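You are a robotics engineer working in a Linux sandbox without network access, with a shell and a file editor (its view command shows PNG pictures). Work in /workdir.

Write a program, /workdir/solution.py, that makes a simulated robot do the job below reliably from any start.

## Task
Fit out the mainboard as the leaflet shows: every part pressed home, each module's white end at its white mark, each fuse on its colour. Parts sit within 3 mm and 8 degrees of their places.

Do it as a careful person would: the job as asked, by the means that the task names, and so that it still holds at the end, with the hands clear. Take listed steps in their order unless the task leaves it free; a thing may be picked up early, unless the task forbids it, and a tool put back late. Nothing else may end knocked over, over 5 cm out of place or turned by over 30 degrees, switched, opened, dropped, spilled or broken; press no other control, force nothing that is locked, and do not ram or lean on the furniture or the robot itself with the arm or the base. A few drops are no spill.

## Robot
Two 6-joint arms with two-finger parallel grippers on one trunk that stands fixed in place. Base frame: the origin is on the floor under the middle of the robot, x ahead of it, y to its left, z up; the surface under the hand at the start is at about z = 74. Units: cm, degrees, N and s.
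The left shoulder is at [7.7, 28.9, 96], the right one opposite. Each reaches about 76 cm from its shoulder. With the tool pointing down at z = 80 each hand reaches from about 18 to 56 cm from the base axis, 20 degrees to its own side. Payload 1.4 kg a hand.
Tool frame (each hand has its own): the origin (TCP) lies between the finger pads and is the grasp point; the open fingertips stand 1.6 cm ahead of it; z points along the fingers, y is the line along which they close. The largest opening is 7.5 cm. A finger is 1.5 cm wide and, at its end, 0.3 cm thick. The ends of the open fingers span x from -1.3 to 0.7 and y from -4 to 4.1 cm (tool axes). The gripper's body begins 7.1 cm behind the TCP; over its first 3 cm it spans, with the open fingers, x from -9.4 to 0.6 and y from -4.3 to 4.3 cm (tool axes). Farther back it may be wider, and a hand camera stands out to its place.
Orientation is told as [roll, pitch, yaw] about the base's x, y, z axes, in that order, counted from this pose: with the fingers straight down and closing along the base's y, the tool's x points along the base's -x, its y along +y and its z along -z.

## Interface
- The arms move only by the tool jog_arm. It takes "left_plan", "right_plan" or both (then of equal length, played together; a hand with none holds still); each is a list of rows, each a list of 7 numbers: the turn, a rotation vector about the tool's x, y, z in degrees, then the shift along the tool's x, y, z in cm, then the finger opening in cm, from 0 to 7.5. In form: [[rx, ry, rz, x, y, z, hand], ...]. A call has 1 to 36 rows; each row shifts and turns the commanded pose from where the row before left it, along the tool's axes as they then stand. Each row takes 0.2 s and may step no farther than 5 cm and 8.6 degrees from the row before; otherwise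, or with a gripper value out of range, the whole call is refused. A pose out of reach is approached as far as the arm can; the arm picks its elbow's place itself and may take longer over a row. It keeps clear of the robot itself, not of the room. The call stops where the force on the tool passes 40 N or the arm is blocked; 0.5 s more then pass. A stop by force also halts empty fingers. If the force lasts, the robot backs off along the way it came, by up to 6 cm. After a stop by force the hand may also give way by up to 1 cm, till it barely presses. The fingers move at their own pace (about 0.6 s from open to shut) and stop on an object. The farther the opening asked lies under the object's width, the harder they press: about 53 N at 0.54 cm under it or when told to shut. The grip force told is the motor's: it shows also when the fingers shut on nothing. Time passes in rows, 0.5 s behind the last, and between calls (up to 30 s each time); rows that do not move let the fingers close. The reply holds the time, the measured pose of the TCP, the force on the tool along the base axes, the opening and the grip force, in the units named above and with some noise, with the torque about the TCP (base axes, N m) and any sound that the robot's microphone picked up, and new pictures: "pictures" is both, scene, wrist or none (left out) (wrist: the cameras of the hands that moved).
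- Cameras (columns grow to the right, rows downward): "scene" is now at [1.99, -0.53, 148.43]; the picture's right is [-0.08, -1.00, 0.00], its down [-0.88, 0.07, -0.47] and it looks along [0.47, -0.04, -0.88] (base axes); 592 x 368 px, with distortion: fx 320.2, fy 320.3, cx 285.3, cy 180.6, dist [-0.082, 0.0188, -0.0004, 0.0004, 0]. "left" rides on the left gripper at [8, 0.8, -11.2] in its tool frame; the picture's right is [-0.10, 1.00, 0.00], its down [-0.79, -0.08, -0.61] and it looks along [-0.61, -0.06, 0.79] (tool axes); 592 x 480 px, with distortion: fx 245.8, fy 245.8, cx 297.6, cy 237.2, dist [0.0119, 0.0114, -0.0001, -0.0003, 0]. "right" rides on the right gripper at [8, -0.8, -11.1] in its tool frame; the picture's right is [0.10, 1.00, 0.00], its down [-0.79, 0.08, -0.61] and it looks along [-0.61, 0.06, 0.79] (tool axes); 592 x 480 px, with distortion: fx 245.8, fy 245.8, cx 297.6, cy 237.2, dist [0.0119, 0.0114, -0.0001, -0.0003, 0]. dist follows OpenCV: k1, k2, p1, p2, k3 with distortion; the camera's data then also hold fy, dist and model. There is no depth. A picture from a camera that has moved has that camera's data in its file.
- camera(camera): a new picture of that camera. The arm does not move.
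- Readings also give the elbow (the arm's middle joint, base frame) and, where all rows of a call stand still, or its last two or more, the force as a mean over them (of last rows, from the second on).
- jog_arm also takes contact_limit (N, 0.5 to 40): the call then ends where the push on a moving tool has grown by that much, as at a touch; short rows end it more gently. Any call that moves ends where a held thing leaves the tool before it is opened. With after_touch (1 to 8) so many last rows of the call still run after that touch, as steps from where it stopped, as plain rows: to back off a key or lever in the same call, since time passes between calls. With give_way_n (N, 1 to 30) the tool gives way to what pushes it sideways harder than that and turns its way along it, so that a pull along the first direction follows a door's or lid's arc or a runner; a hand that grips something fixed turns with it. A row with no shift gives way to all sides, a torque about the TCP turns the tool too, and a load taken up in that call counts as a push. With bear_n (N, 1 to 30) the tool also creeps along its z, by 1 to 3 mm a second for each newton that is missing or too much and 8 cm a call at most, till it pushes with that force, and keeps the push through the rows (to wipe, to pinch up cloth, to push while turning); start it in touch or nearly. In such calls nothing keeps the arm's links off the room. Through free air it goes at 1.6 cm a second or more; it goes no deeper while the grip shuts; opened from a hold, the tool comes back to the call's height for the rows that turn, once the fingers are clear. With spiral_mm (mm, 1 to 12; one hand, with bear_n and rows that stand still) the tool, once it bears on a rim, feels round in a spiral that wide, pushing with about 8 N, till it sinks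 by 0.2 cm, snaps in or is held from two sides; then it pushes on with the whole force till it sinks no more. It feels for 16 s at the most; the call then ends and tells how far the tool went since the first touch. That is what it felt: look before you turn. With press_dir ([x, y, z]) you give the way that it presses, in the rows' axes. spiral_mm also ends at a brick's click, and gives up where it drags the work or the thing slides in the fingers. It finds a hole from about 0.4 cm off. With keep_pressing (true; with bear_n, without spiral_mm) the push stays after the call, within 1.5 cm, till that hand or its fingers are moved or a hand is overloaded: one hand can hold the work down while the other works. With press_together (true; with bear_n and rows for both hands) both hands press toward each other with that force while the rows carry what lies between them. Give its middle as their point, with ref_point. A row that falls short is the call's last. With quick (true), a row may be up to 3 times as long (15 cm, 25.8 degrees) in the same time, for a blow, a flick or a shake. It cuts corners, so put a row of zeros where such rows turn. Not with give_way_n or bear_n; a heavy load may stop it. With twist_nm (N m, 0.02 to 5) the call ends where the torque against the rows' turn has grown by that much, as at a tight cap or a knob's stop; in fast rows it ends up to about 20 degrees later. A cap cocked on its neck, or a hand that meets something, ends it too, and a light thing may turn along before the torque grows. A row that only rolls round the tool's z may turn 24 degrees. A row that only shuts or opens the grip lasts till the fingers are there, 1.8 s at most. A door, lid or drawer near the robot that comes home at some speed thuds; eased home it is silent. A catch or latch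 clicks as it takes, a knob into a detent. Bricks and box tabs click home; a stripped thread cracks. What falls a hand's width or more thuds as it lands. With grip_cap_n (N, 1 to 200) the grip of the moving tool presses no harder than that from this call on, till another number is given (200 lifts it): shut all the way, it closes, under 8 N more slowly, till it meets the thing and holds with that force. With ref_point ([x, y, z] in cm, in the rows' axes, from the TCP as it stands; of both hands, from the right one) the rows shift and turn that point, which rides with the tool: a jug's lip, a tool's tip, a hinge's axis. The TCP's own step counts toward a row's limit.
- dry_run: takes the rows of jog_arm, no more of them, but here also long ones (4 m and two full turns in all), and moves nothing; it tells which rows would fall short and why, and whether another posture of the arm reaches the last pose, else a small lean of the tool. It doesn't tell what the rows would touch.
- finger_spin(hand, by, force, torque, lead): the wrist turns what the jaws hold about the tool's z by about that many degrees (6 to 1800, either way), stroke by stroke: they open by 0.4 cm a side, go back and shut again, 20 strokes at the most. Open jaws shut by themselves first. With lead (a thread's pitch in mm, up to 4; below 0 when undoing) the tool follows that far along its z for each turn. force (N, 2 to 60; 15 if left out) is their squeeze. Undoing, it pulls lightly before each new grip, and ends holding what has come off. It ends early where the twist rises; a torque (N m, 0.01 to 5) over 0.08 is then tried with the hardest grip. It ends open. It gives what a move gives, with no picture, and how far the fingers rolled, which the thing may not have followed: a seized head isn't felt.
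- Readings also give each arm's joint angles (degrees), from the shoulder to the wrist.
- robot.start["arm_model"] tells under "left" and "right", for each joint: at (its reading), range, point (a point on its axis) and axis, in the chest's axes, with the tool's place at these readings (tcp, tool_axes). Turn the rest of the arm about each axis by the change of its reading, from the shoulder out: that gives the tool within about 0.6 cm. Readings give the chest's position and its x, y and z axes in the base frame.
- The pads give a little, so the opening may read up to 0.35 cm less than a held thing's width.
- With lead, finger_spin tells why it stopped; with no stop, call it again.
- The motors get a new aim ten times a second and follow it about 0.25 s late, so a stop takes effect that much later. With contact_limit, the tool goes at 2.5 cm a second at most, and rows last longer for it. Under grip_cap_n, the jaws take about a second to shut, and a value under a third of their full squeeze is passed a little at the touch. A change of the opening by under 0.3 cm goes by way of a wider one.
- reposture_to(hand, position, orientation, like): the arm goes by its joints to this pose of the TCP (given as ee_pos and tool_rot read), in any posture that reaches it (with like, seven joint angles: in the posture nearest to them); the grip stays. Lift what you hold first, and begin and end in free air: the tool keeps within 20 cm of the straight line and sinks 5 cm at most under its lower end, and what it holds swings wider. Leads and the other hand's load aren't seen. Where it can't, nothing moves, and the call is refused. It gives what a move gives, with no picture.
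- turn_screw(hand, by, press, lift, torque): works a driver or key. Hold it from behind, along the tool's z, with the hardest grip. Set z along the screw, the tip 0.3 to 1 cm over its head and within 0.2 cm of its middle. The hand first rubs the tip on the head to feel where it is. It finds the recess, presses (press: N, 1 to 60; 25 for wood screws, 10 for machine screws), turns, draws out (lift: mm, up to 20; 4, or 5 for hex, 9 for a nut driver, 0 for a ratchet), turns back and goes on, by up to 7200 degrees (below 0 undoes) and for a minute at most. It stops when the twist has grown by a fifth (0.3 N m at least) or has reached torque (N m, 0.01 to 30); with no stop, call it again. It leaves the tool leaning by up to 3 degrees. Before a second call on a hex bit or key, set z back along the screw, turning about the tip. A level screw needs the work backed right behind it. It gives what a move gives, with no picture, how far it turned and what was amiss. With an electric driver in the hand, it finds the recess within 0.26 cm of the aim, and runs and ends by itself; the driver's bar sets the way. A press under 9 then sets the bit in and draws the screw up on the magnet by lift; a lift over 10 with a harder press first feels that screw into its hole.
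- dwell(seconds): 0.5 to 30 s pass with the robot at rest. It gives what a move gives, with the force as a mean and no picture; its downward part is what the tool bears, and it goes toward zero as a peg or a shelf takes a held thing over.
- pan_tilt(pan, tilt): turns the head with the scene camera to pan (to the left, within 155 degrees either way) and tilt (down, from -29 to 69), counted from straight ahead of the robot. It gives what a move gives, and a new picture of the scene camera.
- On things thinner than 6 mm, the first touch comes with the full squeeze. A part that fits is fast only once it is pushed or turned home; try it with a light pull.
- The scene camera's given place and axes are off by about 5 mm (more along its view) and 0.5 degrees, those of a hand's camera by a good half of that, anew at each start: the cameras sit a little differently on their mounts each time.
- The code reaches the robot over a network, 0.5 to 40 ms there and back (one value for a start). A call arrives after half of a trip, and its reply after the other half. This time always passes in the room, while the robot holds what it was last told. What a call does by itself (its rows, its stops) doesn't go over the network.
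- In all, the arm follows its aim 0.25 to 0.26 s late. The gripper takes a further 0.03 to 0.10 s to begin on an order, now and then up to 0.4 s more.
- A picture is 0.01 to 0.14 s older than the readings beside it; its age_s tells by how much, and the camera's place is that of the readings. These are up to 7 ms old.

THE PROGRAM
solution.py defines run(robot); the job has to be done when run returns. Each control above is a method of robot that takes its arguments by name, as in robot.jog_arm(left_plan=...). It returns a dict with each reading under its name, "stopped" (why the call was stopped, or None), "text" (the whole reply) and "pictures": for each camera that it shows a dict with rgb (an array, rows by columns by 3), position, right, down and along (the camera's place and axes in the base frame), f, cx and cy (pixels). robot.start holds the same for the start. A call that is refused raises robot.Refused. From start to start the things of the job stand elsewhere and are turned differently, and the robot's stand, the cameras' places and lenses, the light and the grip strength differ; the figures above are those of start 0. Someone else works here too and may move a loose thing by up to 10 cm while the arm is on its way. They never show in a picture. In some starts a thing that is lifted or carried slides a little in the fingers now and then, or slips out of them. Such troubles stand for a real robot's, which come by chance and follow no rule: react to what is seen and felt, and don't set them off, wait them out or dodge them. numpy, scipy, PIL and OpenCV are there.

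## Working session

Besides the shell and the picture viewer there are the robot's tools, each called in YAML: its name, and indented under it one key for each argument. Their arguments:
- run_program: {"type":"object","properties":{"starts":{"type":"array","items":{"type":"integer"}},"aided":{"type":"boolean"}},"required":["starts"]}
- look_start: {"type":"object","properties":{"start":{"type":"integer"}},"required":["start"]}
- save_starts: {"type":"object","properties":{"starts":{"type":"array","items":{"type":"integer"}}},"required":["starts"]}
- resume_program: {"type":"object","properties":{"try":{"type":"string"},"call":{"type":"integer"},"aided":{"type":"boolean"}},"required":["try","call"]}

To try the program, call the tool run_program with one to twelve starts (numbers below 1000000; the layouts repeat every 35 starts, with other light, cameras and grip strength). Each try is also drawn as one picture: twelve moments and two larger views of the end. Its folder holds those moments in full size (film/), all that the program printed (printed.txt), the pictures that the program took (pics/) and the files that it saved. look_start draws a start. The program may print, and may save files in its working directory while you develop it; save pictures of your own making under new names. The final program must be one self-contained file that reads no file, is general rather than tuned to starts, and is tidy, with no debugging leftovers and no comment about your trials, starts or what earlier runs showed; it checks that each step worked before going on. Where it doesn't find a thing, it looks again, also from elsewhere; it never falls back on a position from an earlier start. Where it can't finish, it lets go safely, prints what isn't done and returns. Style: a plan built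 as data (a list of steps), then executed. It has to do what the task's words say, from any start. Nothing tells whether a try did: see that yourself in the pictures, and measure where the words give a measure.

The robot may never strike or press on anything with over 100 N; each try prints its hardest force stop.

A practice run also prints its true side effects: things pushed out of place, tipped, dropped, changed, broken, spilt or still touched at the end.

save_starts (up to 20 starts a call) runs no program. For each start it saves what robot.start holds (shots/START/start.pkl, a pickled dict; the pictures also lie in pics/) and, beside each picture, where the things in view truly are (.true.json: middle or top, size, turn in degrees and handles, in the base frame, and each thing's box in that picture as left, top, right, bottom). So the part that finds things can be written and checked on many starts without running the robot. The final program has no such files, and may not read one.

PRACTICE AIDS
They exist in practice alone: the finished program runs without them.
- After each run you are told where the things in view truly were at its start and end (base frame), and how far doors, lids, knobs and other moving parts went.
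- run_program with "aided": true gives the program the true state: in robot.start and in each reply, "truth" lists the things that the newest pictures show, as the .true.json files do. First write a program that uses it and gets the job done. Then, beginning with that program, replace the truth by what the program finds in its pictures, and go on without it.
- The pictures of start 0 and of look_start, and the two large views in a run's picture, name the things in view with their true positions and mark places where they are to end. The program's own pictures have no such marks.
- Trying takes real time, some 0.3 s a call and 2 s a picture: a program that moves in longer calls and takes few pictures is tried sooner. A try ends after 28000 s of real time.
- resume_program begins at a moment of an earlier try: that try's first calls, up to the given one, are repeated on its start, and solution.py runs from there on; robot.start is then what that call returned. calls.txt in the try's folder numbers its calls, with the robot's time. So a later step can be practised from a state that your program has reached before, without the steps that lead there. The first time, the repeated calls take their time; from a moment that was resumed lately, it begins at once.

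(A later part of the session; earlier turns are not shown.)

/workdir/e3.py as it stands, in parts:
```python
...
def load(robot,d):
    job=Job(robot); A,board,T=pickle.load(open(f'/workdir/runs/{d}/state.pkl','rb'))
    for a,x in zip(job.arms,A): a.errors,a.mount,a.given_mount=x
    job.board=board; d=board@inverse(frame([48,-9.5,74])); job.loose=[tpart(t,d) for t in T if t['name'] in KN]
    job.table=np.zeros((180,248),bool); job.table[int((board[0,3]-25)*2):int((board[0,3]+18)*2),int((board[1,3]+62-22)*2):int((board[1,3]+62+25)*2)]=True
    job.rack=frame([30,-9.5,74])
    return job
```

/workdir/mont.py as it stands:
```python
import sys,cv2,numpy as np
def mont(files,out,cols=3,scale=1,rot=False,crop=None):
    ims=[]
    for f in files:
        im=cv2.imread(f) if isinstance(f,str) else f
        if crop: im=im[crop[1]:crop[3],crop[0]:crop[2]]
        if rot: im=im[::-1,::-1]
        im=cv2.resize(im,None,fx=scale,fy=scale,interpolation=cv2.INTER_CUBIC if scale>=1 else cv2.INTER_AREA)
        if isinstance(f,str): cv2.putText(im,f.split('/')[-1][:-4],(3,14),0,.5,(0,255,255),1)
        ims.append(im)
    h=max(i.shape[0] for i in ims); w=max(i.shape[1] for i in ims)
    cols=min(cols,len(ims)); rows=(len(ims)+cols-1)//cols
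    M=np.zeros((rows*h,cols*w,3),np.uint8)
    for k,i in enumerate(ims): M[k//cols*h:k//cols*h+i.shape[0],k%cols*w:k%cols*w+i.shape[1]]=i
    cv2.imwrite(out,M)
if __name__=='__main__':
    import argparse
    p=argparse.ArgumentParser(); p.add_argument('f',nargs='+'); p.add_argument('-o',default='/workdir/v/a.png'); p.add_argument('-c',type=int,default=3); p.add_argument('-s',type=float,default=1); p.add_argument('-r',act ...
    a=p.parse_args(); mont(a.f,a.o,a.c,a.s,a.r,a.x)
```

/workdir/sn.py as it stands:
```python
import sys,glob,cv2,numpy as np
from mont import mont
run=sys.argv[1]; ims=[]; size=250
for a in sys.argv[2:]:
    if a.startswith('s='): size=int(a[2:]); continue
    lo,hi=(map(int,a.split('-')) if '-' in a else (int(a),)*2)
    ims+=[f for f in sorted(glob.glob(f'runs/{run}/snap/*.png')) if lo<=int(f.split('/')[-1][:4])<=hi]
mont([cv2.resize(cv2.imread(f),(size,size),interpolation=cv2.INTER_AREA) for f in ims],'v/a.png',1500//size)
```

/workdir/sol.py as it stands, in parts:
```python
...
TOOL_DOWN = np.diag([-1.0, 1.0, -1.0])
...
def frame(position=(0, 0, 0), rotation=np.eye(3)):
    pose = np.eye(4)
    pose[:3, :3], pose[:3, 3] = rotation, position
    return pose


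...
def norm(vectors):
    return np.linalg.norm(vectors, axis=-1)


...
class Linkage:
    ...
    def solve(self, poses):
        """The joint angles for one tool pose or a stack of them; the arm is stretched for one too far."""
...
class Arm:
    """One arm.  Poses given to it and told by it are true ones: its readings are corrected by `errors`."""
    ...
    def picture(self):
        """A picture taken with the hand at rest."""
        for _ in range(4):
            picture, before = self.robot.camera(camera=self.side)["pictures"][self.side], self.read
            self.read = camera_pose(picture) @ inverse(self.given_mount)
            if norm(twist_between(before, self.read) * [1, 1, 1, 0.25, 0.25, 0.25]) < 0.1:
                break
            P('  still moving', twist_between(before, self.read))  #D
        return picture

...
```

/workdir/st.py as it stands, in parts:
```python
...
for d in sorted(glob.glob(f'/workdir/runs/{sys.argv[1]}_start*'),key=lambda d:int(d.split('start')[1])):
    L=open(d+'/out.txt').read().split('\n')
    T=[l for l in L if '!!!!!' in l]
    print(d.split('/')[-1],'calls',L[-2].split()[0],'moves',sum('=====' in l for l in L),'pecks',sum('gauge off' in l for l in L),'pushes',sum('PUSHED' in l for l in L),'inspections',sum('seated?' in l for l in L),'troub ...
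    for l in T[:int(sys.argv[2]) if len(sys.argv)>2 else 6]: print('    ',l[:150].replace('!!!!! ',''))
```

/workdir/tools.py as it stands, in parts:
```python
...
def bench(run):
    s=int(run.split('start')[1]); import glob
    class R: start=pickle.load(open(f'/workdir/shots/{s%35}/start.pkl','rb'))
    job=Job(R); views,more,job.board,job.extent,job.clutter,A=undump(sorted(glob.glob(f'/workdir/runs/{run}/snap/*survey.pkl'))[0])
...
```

View /workdir/v/a.png

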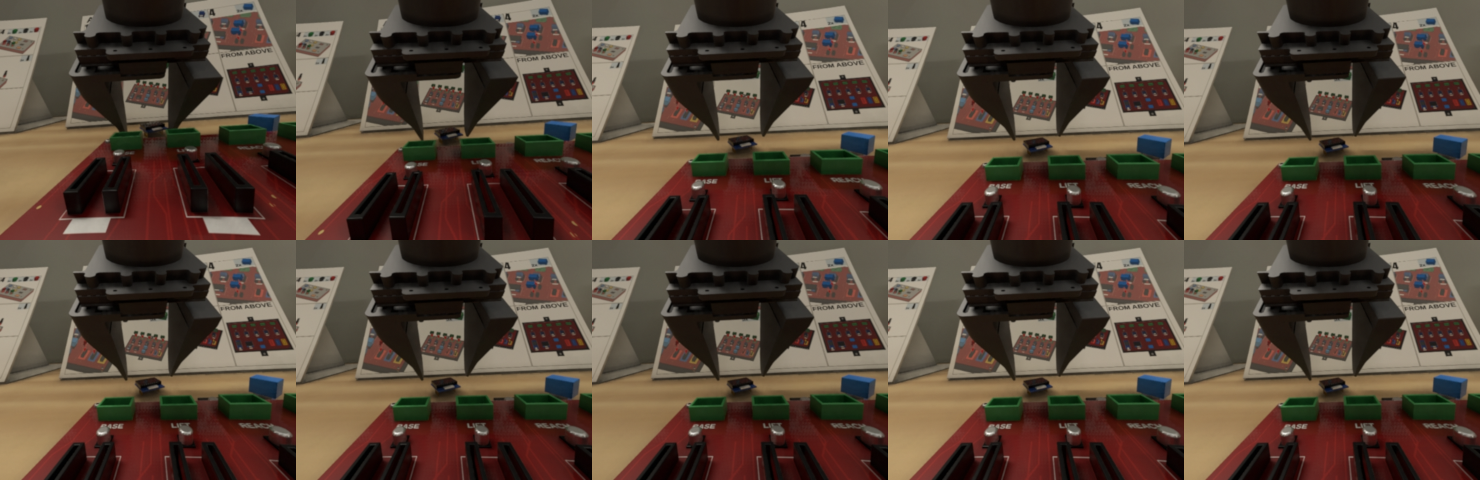

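```bash
cd /workdir; python3 - <<'EOF'
from tools import *
import re,glob
rows=[]
for d in glob.glob('runs/026_*')+glob.glob('runs/025_start3'):
    s=int(d.split('start')[1])
    class R: start=pickle.load(open(f'/workdir/shots/{s%35}/start.pkl','rb'))
    A={'l':Arm(R,'left'),'r':Arm(R,'right')}
    mv={}
    for l in open(d+'/out.txt'):
        if 'still moving' in l:
            n=int(l[1:l.index(']')]); mv[n]=np.linalg.norm([float(x) for x in re.findall(r'-?\d+\.\d*',l.split('moving')[1])][:3])
    L=open(d+'/log.txt').read().split('\n')
    for i,l in enumerate(L[:-2]):
        m=re.match(r'(\d+) ([lr]) .*-> \[(.*?)\] \[(.*?)\]',l)
        if m and 'camera' in L[i+1] and '026' in d:
            n=int(m[1]); p=np.array(eval(m[3])); r=Rotation.from_euler('xyz',eval(m[4]),degrees=True).as_matrix()
            q=A[m[2]].linkage.solve(frame(p,r@TOOL_DOWN)); rows.append((s,n,*q,mv.get(n+1,0),mv.get(n+2,0) if n+1 in mv else 0))
rows=np.array(rows)
for lo,hi in [(0,30),(30,35),(35,40),(40,45),(45,50),(50,60),(60,80),(80,180)]:
    r=rows[(rows[:,4]>=lo)&(rows[:,4]<hi)]; print(lo,hi,len(r),'first>0.17',(r[:,8]>.17).sum(),'second',(r[:,9]>0).sum())
print(rows[(rows[:,9]>0)|(rows[:,8]>.2)]); print(rows[rows[:,4]<45][:,[0,1,3,4,5,6,8]].round(1).tolist())
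EOF
```

```text
0 30 7 first>0.17 1 second 3
30 35 5 first>0.17 0 second 1
35 40 29 first>0.17 0 second 0
40 45 51 first>0.17 2 second 0
45 50 84 first>0.17 5 second 1
50 60 125 first>0.17 1 second 0
60 80 202 first>0.17 2 second 0
80 180 382 first>0.17 5 second 0
[[   0.    175.     33.34   67.14   46.66   49.9    61.56  -50.54    0.32    0.  ]
 [   3.     58.     16.68   77.61   23.34   45.07   70.52  -21.31    0.35    0.2 ]
 [   3.     85.     24.54   81.61   25.92   38.01  109.75   26.95    0.11    0.15]
 [   3.     92.     24.83   78.9    31.19   34.7   109.95   27.83    0.17    0.24]
 [   3.    477.     32.93   65.61   48.72   45.47  104.37   32.24    0.13    0.25]
 [   3.    489.     10.52   70.36   29.3    72.01   93.04   26.92    0.12    0.15]
 [   2.    496.     69.35   77.42   41.75   51.92  125.48 -100.35    0.21    0.  ]]
[[0.0, 22.0, 59.5, 41.2, 66.6, 102.7, 0.0], [0.0, 48.0, 60.8, 42.1, 58.8, 83.6, 0.0], [0.0, 56.0, 65.8, 40.1, 41.8, 79.5, 0.1], [0.0, 59.0, 68.9, 43.7, 34.7, 78.2, 0.1], [0.0, 62.0, 71.0, 44.4, 32.5, 77.3, 0.0], [0.0, 65.0, 69.9, 41.9, 36.4, 77.3, 0.0], [0.0, 99.0, 64.0, 44.8, 68.5, 81.8, 0.1], [0.0, 129.0, 67.0, 36.3, 63.0, 94.8, 0.0], [0.0, 131.0, 66.2, 44.8, 56.2, 95.1, 0.0], [0.0, 133.0, 67.9, 43.3, 57.4, 95.6, 0.0], [0.0, 138.0, 66.1, 41.8, 60.5, 95.2, 0.0], [0.0, 140.0, 65.9, 36.2, 46.7, 80.3, 0.0], [0.0, 142.0, 63.9, 44.3, 43.0, 90.0, 0.0], [0.0, 151.0, 65.8, 39.7, 56.6, 62.3, 0.1], [0.0, 187.0, 66.1, 42.6, 54.8, 61.1, 0.1], [0.0, 201.0, 60.5, 40.4, 55.2, 100.5, 0.0], [0.0, 241.0, 66.9, 37.5, 72.4, 91.5, 0.0], [0.0, 272.0, 64.6, 43.5, 54.1, 61.8, 0.1], [0.0, 301.0, 66.5, 38.8, 72.0, 91.9, 0.0], [0.0, 379.0, 62.6, 37.9, 75.4, 90.7, 0.0], [0.0, 422.0, 65.1, 41.2, 69.6, 90.3, 0.0], [3.0, 9.0, 55.3, 38.3, 73.6, 59.0, 0.1], [3.0, 12.0, 61.6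, 40.2, 73.2, 100.7, 0.0], [3.0, 26.0, 61.3, 42.7, 61.6, 83.5, 0.0], [3.0, 28.0, 55.4, 40.5, 57.9, 69.5, 0.0], [3.0, 58.0, 77.6, 23.3, 45.1, 70.5, 0.4], [3.0, 78.0, 56.0, 42.7, 68.3, 74.5, 0.1], [3.0, 81.0, 61.6, 44.4, 44.3, 91.5, 0.0], [3.0, 83.0, 74.6, 29.9, 39.4, 109.3, 0.0], [3.0, 85.0, 81.6, 25.9, 38.0, 109.8, 0.1], [3.0, 90.0, 87.0, 13.8, 44.5, 109.7, 0.0], [3.0, 92.0, 78.9, 31.2, 34.7, 109.9, 0.2], [3.0, 103.0, 62.3, 40.2, 66.7, 81.9, 0.0], [3.0, 105.0, 54.7, 41.5, 67.5, 87.0, 0.1], [3.0, 108.0, 53.3, 44.0, 54.4, 79.0, 0.0], [3.0, 117.0, 61.7, 42.9, 49.6, 107.3, 0.1], [3.0, 121.0, 69.2, 39.4, 34.4, 75.1, 0.0], [3.0, 123.0, 74.2, 40.6, 28.4, 75.1, 0.0], [3.0, 125.0, 76.8, 38.5, 27.9, 75.0, 0.0], [3.0, 128.0, 75.7, 35.7, 32.4, 75.0, 0.0], [3.0, 270.0, 64.4, 38.1, 49.4, 100.1, 0.0], [3.0, 303.0, 60.5, 43.9, 60.6, 98.3, 0.0], [3.0, 356.0, 67.5, 40.5, 75.6, 88.6, 0.1], [3.0, 374.0, 66.6, 44.1, 73.5, 89.2, 0.2], [3.0, 392.0, 66.5, 38.4, 62.4, 95.0, 0.0], [3.0, 394.0, 68.6, 40.3, 58.5, 95.4, 0.0], [3.0, 403.0, 67.1, 40.3, 61.0, 95.6, 0.0], [3.0, 445.0, 65.3, 41.1, 55.3, 98.8, 0.0], [3.0, 486.0, 63.9, 39.3, 46.9, 82.5, 0.1], [3.0, 489.0, 70.4, 29.3, 72.0, 93.0, 0.1], [3.0, 494.0, 70.3, 38.4, 63.8, 93.5, 0.0], [3.0, 497.0, 72.8, 37.8, 62.7, 94.9, 0.0], [3.0, 500.0, 72.7, 32.5, 68.4, 94.8, 0.0], [3.0, 510.0, 67.4, 35.9, 49.1, 76.8, 0.1], [3.0, 542.0, 65.6, 41.4, 49.2, 104.5, 0.0], [3.0, 544.0, 68.5, 43.7, 43.7, 104.4, 0.0], [3.0, 617.0, 83.7, 13.8, 77.0, 95.7, 0.0], [3.0, 621.0, 82.9, 13.8, 81.1, 95.7, 0.1], [3.0, 624.0, 64.2, 35.2, 70.2, 84.0, 0.0], [3.0, 626.0, 61.8, 40.1, 65.4, 91.0, 0.0], [3.0, 631.0, 61.0, 43.2, 60.7, 97.5, 0.0], [3.0, 634.0, 70.4, 36.1, 38.9, 80.6, 0.1], [3.0, 637.0, 73.6, 37.9, 33.8, 82.3, 0.0], [3.0, 639.0, 74.8, 39.2, 31.6, 82.8, 0.0], [3.0, 642.0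, 73.9, 35.6, 37.5, 82.9, 0.0], [3.0, 660.0, 60.5, 42.7, 65.1, 94.2, 0.0], [3.0, 699.0, 64.6, 42.8, 57.0, 98.4, 0.0], [2.0, 9.0, 60.3, 41.1, 68.7, 101.3, 0.0], [2.0, 27.0, 51.5, 43.5, 76.3, 121.1, 0.0], [2.0, 29.0, 54.8, 39.0, 67.4, 89.6, 0.0], [2.0, 60.0, 69.8, 31.4, 69.3, 66.9, 0.1], [2.0, 63.0, 73.4, 33.6, 65.1, 65.8, 0.1], [2.0, 66.0, 73.9, 37.1, 61.0, 65.0, 0.1], [2.0, 70.0, 72.9, 33.1, 66.3, 64.7, 0.1], [2.0, 178.0, 63.8, 42.9, 67.4, 91.6, 0.0], [2.0, 237.0, 67.8, 44.1, 34.0, 125.2, 0.1], [2.0, 351.0, 63.3, 44.2, 60.7, 96.4, 0.0], [2.0, 362.0, 64.5, 42.6, 62.0, 95.4, 0.0], [2.0, 403.0, 67.3, 37.1, 67.4, 96.0, 0.0], [2.0, 405.0, 69.4, 39.2, 62.6, 95.9, 0.0], [2.0, 407.0, 68.4, 39.7, 63.1, 95.6, 0.0], [2.0, 409.0, 67.2, 42.2, 62.3, 96.2, 0.0], [2.0, 411.0, 67.6, 41.4, 62.5, 96.2, 0.0], [2.0, 413.0, 67.6, 41.5, 62.7, 96.1, 0.0], [2.0, 415.0, 67.6, 43.4, 61.2, 96.2, 0.0], [2.0, 420.0, 67.2, 37.9, 67.3, 96.1, 0.0], [2.0, 496.0, 77.4, 41.8, 51.9, 125.5, 0.2], [2.0, 538.0, 62.4, 39.3, 64.0, 72.5, 0.0], [2.0, 569.0, 54.3, 37.1, 70.8, 103.6, 0.0], [2.0, 674.0, 61.7, 42.1, 64.6, 83.6, 0.0], [22.0, 9.0, 53.2, 41.8, 76.8, 119.4, 0.0], [22.0, 247.0, 65.2, 43.2, 37.0, 62.8, 0.1]]
```

```bash
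cd /workdir; f() { grep -E "gauge|PUSHED|=====|!!!|held|pressing|missed|call" runs/026_start$1/out.txt | awk -F'[][]' -v a=$2 -v b=$3 '($2>=a && $2<=b)' | cut -c1-150 | sed 's/gauge off//; s/ module//'; }; f 0 160 202 | grep -v held; echo; f 3 271 330; echo; f 3 600 630; sed -n '615,623p' runs/026_start3/log.txt | cut -c1-200
```

```text
[162]  [-0.17 -0.07 -0.   -0.16  0.02 -0.14] F 5.10 ('driver', [49.0, -5.9, 76.5], -90.0, 0)
[165]  [-0.16 -0.07  0.   -0.13  0.17 -0.11] F 5.40 ('driver', [49.0, -5.9, 76.5], -90.0, 0)
[168]  [-0.07 -0.07  0.01 -0.11  0.03  0.09] F 6.00 ('driver', [49.1, -5.9, 76.5], -90.0, 0)
[171]  [-0.05 -0.08 -0.01  0.04  0.17  0.13] F 22.00 ('driver', [49.1, -5.9, 76.5], -90.0, 0)
[171] PUSHED driver try 4 sink 0.01 z -0.01 near 0.04
[174]  [-0.   -0.07  0.02 -0.3  -0.38 -0.09] F 4.80 ('driver', [49.2, -5.9, 76.5], -90.0, 0)
[177]  [ 0.   -0.08 -0.01 -0.42 -0.08 -0.1 ] F 22.20 ('driver', [49.2, -5.9, 76.5], -90.0, 0)
[177] PUSHED driver try 5 sink 0.02 z -0.01 near 0.01
[180]  [-0.05 -0.02  0.26 -0.27 -0.07 -0.1 ] F 5.60 ('driver', [49.1, -5.8, 76.8], -90.0, 0)
[183]  [-0.03 -0.08 -0.01 -0.1  -0.08 -0.12] F 21.20 ('driver', [49.2, -5.9, 76.5], -90.0, 0)
[183] PUSHED driver try 6 sink 0.27 z -0.01 near 0.02
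[197] pressing [ 0.07 -0.12 -0.16]
[202] !!!!! sits wrongly [-0.23 -0.44 -0.06 -1.03  0.6   0.48]
[202] ===== driver 2 right axis 0 tilt -17.24 [29.96  5.13 75.08] 0.73 Style(play=0.8, skew=0, cost=0) stop None

[271] ===== processor left axis 0 tilt -11.98 [56.06 23.23 74.31] 0.87 Style(play=0.8, skew=0, cost=0) stop None
[284]   held [0.26 0.83] 0.83 1 [-0.16  0.01 -0.21 -0.16  0.43  0.19] gap 4.36
[287]   held [0.88 0.81] 0.88 0 [ 0.   -0.    0.    0.01 -0.02 -0.01] gap 4.36
[287]  [ 0.44  0.24  3.45  0.37 -0.28  0.67] F 0.20 ('processor', [49.4, 9.3, 79.8], -89.0, 1)
[287] !!!!! processor the processor module sits too badly in the fingers
[304] ===== processor left axis 0 tilt 11.59 [49.92 16.68 74.67] 0.81 Style(play=0.8, skew=0, cost=0) stop None
[318]   held [0.44 0.84] 0.84 1 [ 0.11 -0.01 -0.03 -0.09  0.1   0.17] gap 4.33
[321]   held [0.83 0.78] 0.83 0 [ 0.    0.    0.    0.    0.01 -0.  ] gap 4.33
[321]  [ 0.38 -0.2   3.62 -0.29 -0.39 -0.08] F 0.10 ('processor', [49.3, 8.7, 79.9], -90.0, 1)
[324]   held [0.83 0.76] 0.83 0 [-0.   -0.   -0.    0.    0.01 -0.  ] gap 4.33
[324]  [ 0.26  0.25  0.63 -0.44 -0.54  0.03] F 7.60 ('processor', [49.2, 9.2, 76.9], -90.0, 1)
[324] !!!!! processor the processor module sits too badly in the fingers

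[601]   held [0.61 0.69] 0.69 1 [-0.01  0.   -0.01  0.02  1.25 -0.07] gap 1.79
[603]   held [0.58 0.5 ] 0.58 0 [ 0.  0.  0. -0. -0.  0.] gap 1.79
[603]  [-0.17  0.67  3.11  0.74 -0.25  0.71] F -0.60 ('blue relay', [50.2, 0.6, 80.1], 91.0, 3)
[605]   held [0.72 0.66] 0.72 0 [ 0. -0.  0. -0. -0. -0.] gap 1.79
[605]  [ 0.03 -0.1   0.37  0.01  0.41 -0.59] F 4.60 ('blue relay', [50.4, -0.1, 77.3], 90.0, 2)
[607]   held [0.71 0.67] 0.71 0 [ 0. -0.  0. -0. -0. -0.] gap 1.79
[607]  [ 0.02 -0.1   0.34 -0.31  0.68 -0.45] F 23.90 ('blue relay', [50.4, -0.1, 77.3], 90.0, 2)
[607] PUSHED relay try 0 sink 0.03 z 0.34 near 0.11
[609]   held [0.7  0.63] 0.70 0 [ 0. -0.  0. -0. -0. -0.] gap 1.79
[609]  [ 0.38  0.01  0.28 -0.06  0.11 -0.06] F 4.80 ('blue relay', [50.7, 0.0, 77.2], 90.0, 2)
[611]   held [0.54 0.52] 0.61 8 [ -0.1   -0.01  -0.27  -0.05 -14.53  -0.02] gap 1.79
[611]  [  0.3   -0.     0.06  -0.1  -14.2   -0.12] F 20.60 ('blue relay', [50.7, 0.0, 76.7], 90.0, 2)
[611] PUSHED relay try 1 sink 0.22 z 0.06 near 0.07
[613] !!!!! relay 1 the right hand fell short
[615]   missed [ -7.13   1.31   7.94   9.76   6.69 -72.83]
[616]   missed [ -7.05   1.37   7.94   9.74   6.3  -72.84]
[617]   missed [ -6.99   1.4    7.87   9.69   6.08 -72.94]
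[619]   missed [ -7.    -5.6    7.77  19.71  18.78 -72.56]
[620]   missed [ -6.9   -5.46   7.54  19.81  18.47 -72.9 ]
[621]   missed [ -5.51  -5.2    7.06  19.27  15.38 -73.67]
615 r 16 [ 5.86 10.49 74.34  4.23 -3.94 -8.47] g7.50 {} -> [50.15, -2.51, 77.18] [-1.8, -8.1, 0.6] F [2.4, -1.8, 8.2] g 7.47 0.0 None t 1133.5 1.9s []
616 r 16 [ 2.85  9.93 73.39  4.9  -2.52 -8.46] g7.50 {} -> [50.07, -2.57, 77.18] [-2.0, -7.8, 0.6] F [-1.1, -2.6, 5.1] g 7.48 0.0 None t 1134.3 0.5s []
617 r 16 [ 2.54  9.82 73.37  4.86 -2.48 -8.44] g7.50 {} -> [50.02, -2.6, 77.25] [-2.1, -7.6, 0.7] F [0.2, -1.8, 2.3] g 7.48 0.0 None t 1135.1 0.4s []
618 camera {'camera': 'right'} t None 0.7s
619 r 14 [-7.34 21.71 74.1   1.87 -8.27 -8.69] g7.50 {} -> [50.03, -2.6, 77.35] [-2.1, -7.7, 0.9] F [4.3, 0.7, 0.2] g 7.47 0.1 None t 1136.1 0.7s []
620 r 14 [-7.27 21.7  74.31  1.89 -8.28 -8.61] g7.50 {} -> [49.93, -2.74, 77.58] [-2.4, -7.5, 1.2] F [0.3, -1.4, -1.1] g 7.48 0.0 None t 1136.9 0.7s []
621 r 14 [-7.64 21.68 74.55  1.93 -8.11 -8.36] g7.50 {} -> [48.53, -3.03, 78.09] [-3.8, -4.8, 1.5] F [-1.7, 0.6, -1.5] g 7.49 1.0 None t 1137.7 0.8s []
622 camera {'camera': 'right'} t None 0.8s
623 camera {'camera': 'right'} t None 0.7s
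```

```bash
cd /workdir; sed -n '608,616p;621p;624p' runs/026_start3/log.txt | cut -c1-420; python3 sn.py 026_start3 590-612 s=250
```

```text
608 r 24 [ -6.87 -11.64   1.69  -6.43   2.62  -6.77] g0.00 {} -> [50.97, -0.42, 77.93] [1.0, -17.1, 1.2] F [3.4, 2.8, 4.8] g 1.79 53.0 None t 1124.5 5.7s []
609 camera {'camera': 'right'} t None 0.7s
610 r 5 [ 6.74 11.67 -2.    6.63 -2.81  6.53] g0.00 {} -> [50.66, -0.6, 77.04] [0.5, -16.3, 1.3] F [-1.2, -0.7, 20.6] g 1.79 53.2 None t 1126.5 2.0s []
611 camera {'camera': 'right'} t None 0.9s
612 r 6 [-9.23 -0.1   1.73 -7.32  3.5  -9.05] g0.00 {} -> [50.74, -0.58, 77.2] [0.4, -10.7, 1.5] F [-0.2, -0.4, 16.6] g 1.79 52.6 None t 1128.5 1.7s []
613 r 2 [ 0. -0.  0. -0.  0.  0.] g0.00 {} -> [50.82, -0.64, 77.21] [0.5, -10.8, 1.3] F [-2.5, -0.4, 16.0] g 1.79 53.2 None t 1129.5 0.7s []
614 r 5 [-0.   -0.    0.   -0.74  0.05 -3.92] g0.00 {} -> [50.69, -0.72, 77.32] [0.4, -10.5, 1.3] F [1.1, 1.3, 10.3] g 1.8 53.1 None t 1130.7 1.0s []
615 r 16 [ 5.86 10.49 74.34  4.23 -3.94 -8.47] g7.50 {} -> [50.15, -2.51, 77.18] [-1.8, -8.1, 0.6] F [2.4, -1.8, 8.2] g 7.47 0.0 None t 1133.5 1.9s []
616 r 16 [ 2.85  9.93 73.39  4.9  -2.52 -8.46] g7.50 {} -> [50.07, -2.57, 77.18] [-2.0, -7.8, 0.6] F [-1.1, -2.6, 5.1] g 7.48 0.0 None t 1134.3 0.5s []
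621 r 14 [-7.64 21.68 74.55  1.93 -8.11 -8.36] g7.50 {} -> [48.53, -3.03, 78.09] [-3.8, -4.8, 1.5] F [-1.7, 0.6, -1.5] g 7.49 1.0 None t 1137.7 0.8s []
624 r 11 [-12.8   -9.69 -45.39  -2.12   1.37  -6.69] g7.50 {} -> [48.29, -1.43, 84.99] [3.4, -11.5, 46.7] F [0.4, -0.2, -0.1] g 7.48 0.0 None t 1140.7 5.5s []
```

View /workdir/v/a.png

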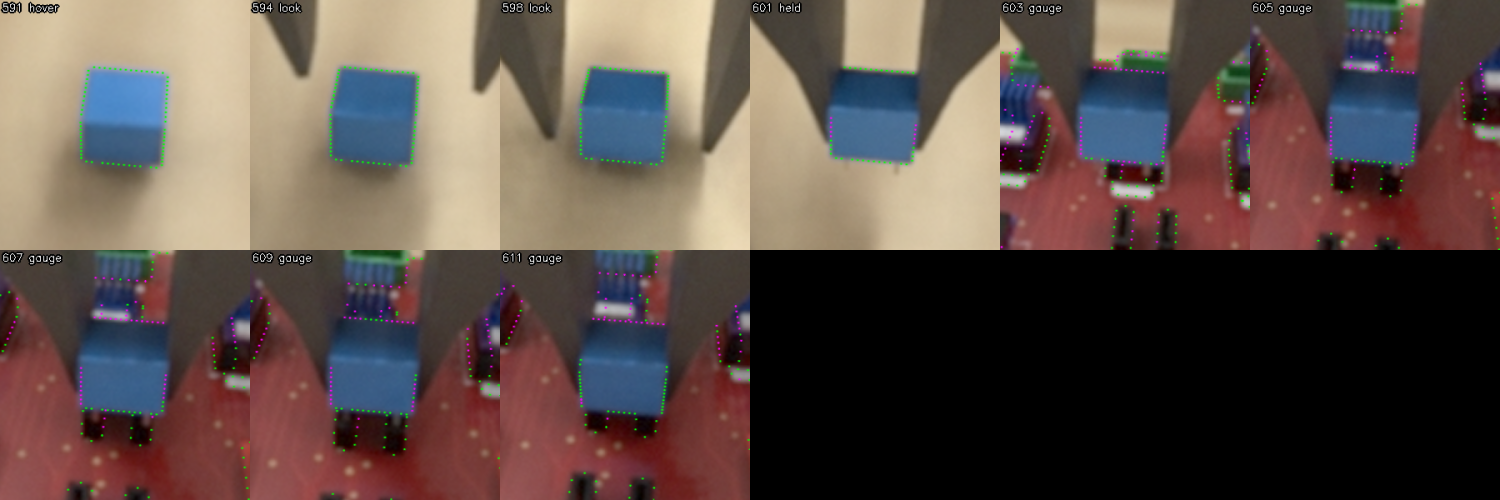

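```bash
cd /workdir; cat > solution.py <<'EOF'
def run(robot):
    s=robot.start; print([l[:400] for l in s["text"].split("\n") if not l.startswith(("left","chest","head"))], [k for k in s])
    def show(r): print(r["time"], r["right_ee_pos"], r["right_tool_rot"], r["right_ft_force"], r["stopped"], [l[:300] for l in r["text"].split("\n") if not l.startswith(("left","right_","chest","head","time"))])
    r=robot.reposture_to(hand="right",position=s["right_ee_pos"],orientation=s["right_tool_rot"],like=s["right_joint angles"]); show(r)
    r=robot.jog_arm(right_plan=[[0,0,0,0,0,-1,7.5]]*5+[[0,0,0,0,0,0,7.5]],pictures="none"); show(r)
    s=r
    r=robot.reposture_to(hand="right",position=s["right_ee_pos"],orientation=s["right_tool_rot"],like=s["right_joint angles"]); show(r)
EOF
grep -c missed runs/026_*/out.txt
```

```text
runs/026_start0/out.txt:0
runs/026_start2/out.txt:0
runs/026_start22/out.txt:0
runs/026_start3/out.txt:6
```

resume_program:
  try: "026_start3"
  call: 615

```text
start 3: the program ran to its end; ended at 1137 s after 3 calls; force stops 0; side effects: none; picture: runs/030_start3/film.png
truly, at the start (base frame, cm): processor module middle [54.4, 24.1, 74.7], turned -64.0 degrees; screen module middle [65.2, 6.6, 74.7], turned -58.0 degrees; driver module middle [40.3, 16.9, 75.1], turned -70.0 degrees; driver module middle [33.2, 20.7, 75.1], turned 128.0 degrees; driver module middle [56.4, 19.6, 75.1], turned 104.0 degrees; driver module middle [41.5, 11.6, 75.1], turned 179.0 degrees; driver module middle [41.8, 20.5, 75.1], turned -100.0 degrees; blue relay middle [36.0, 12.6, 75.1], turned 178.0 degrees; blue relay middle [63.0, -4.6, 75.1], turned -147.0 degrees; red fuse middle [31.1, 0.9, 74.2], turned -82.0 degrees; blue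 fuse middle [30.7, -14.3, 74.2], turned -98.0 degrees; yellow fuse middle [31.4, 10.4, 74.2], turned 61.0 degrees; terminal plug middle [68.2, -15.6, 75.0], turned -122.0 degrees; terminal plug middle [34.9, -9.2, 75.0], turned -10.0 degrees; terminal plug middle [36.2, -14.9, 75.0], turned 6.0 degrees; terminal plug middle [62.6, -12.6, 75.0], turned -17.0 degrees
truly, at the end (base frame, cm): processor module middle [49.0, 9.0, 76.3], turned -90.0 degrees; screen module middle [48.8, 4.8, 76.3], turned -90.0 degrees; driver module middle [54.2, -7.5, 76.7], turned -90.0 degrees; driver module middle [54.2, 4.5, 76.7], turned -90.0 degrees; driver module middle [54.2, -3.5, 76.7], turned -90.0 degrees; driver module middle [54.2, 8.5, 76.7], turned -90.0 degrees; driver module middle [54.2, 0.5, 76.7], turned -90.0 degrees; blue relay middle [50.7, 0.0, 76.8], turned 90.0 degrees; blue relay middle [63.0, -4.6, 75.1], turned -147.0 degrees; red fuse middle [31.1, 0.9, 74.2], turned -82.0 degrees; blue fuse middle [30.7, -14.3, 74.2], turned -98.0 degrees; yellow fuse middle [31.4, 10.4, 74.2], turned 61.0 degrees; terminal plug middle [34.9, -9.2, 75.0], turned -10.0 degrees; terminal plug middle [36.2, -14.9, 75.0], turned 6.0 degrees; terminal plug middle [38.8, -10.8, 75.0], turned 61.0 degrees; fuse stand middle [36.0, 0.5, 74.6], turned -90.0 degrees
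['time: 1133.5', 'right_ee_pos: [50.17, -2.49, 77.18]', 'right_tool_rot: [-1.8, -8.1, 0.6]', 'right_ft_force: [1.9, -1.1, 8.6]', 'right_moment: [0.35, 0.0, -0.09]', 'right_finger_gap: 7.47', 'right_finger_force: 0.0', 'right_joint angles: [31.3, 81.2, 0.0, 18.9, 73.8, 95.7, 30.5]', 'right_elbow: [29.85, -15.56, 99.97]', "right hand out of reach, approached as far as the arm can: row 1 (row 1: the arm can't take that pose from this posture; short by 2.3 cm and 0.0 degrees)", "right joints allow a turn about the tool's z of: [80.0, 0.0]"] ['stopped', 'text', 'time', 'left_ee_pos', 'left_tool_rot', 'left_ft_force', 'left_moment', 'left_finger_gap', 'left_finger_force', 'left_joint angles', 'left_elbow', 'right_ee_pos', 'right_tool_rot', 'right_ft_force', 'right_moment', 'right_finger_gap', 'right_finger_force', 'right_joint angles', 'right_elbow', 'right hand out of reach, approached as far as the arm can', "right joints allow a turn about the tool's z of", 'chest position', 'chest axes', 'head pan, tilt', 'pictures', 'arm_model']
1134.3 [50.43, -2.42, 77.5] [-1.5, -8.7, 0.3] [3.9, 2.1, -1.3] None []
1136.0 [49.34, -2.67, 81.49] [-2.1, -7.7, 0.6] [1.8, 0.4, -2.4] None ["right joints allow a turn about the tool's z of: [80.0, 0.0]"]
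1136.8 [49.35, -2.92, 81.21] [-2.3, -7.4, 0.4] [1.4, 3.1, -2.3] None []
```

```bash
cd /workdir && wc -l src/*.py && ls
```

```text
   84 src/s1_geom.py
  181 src/s2_shapes.py
  398 src/s3_vision.py
  252 src/s4_arm.py
  175 src/s5_plan.py
  262 src/s6_bench.py
  405 src/s7_job.py
 1757 total
__pycache__
ba2.pkl
ba2.py
ba3.pkl
ba3.py
boardm.py
build.py
cal2.py
cams0.pkl
dbg.py
dev.py
e.py
e1.py
e2.py
e3.py
ed.py
eng.py
kin.py
mont.py
old
pics
pm.py
refit.py
runs
ser.py
shots
sn.py
sol.py
solution.py
src
st.py
start0
t1.pkl
t1.py
t2.py
t3.py
t4.py
t5.py
t6.py
t7.py
t8.py
tools.py
v
vis0.py
x0.py
x1.py
y1.py
y2.py
y3.py
y4.py
y5.py
```

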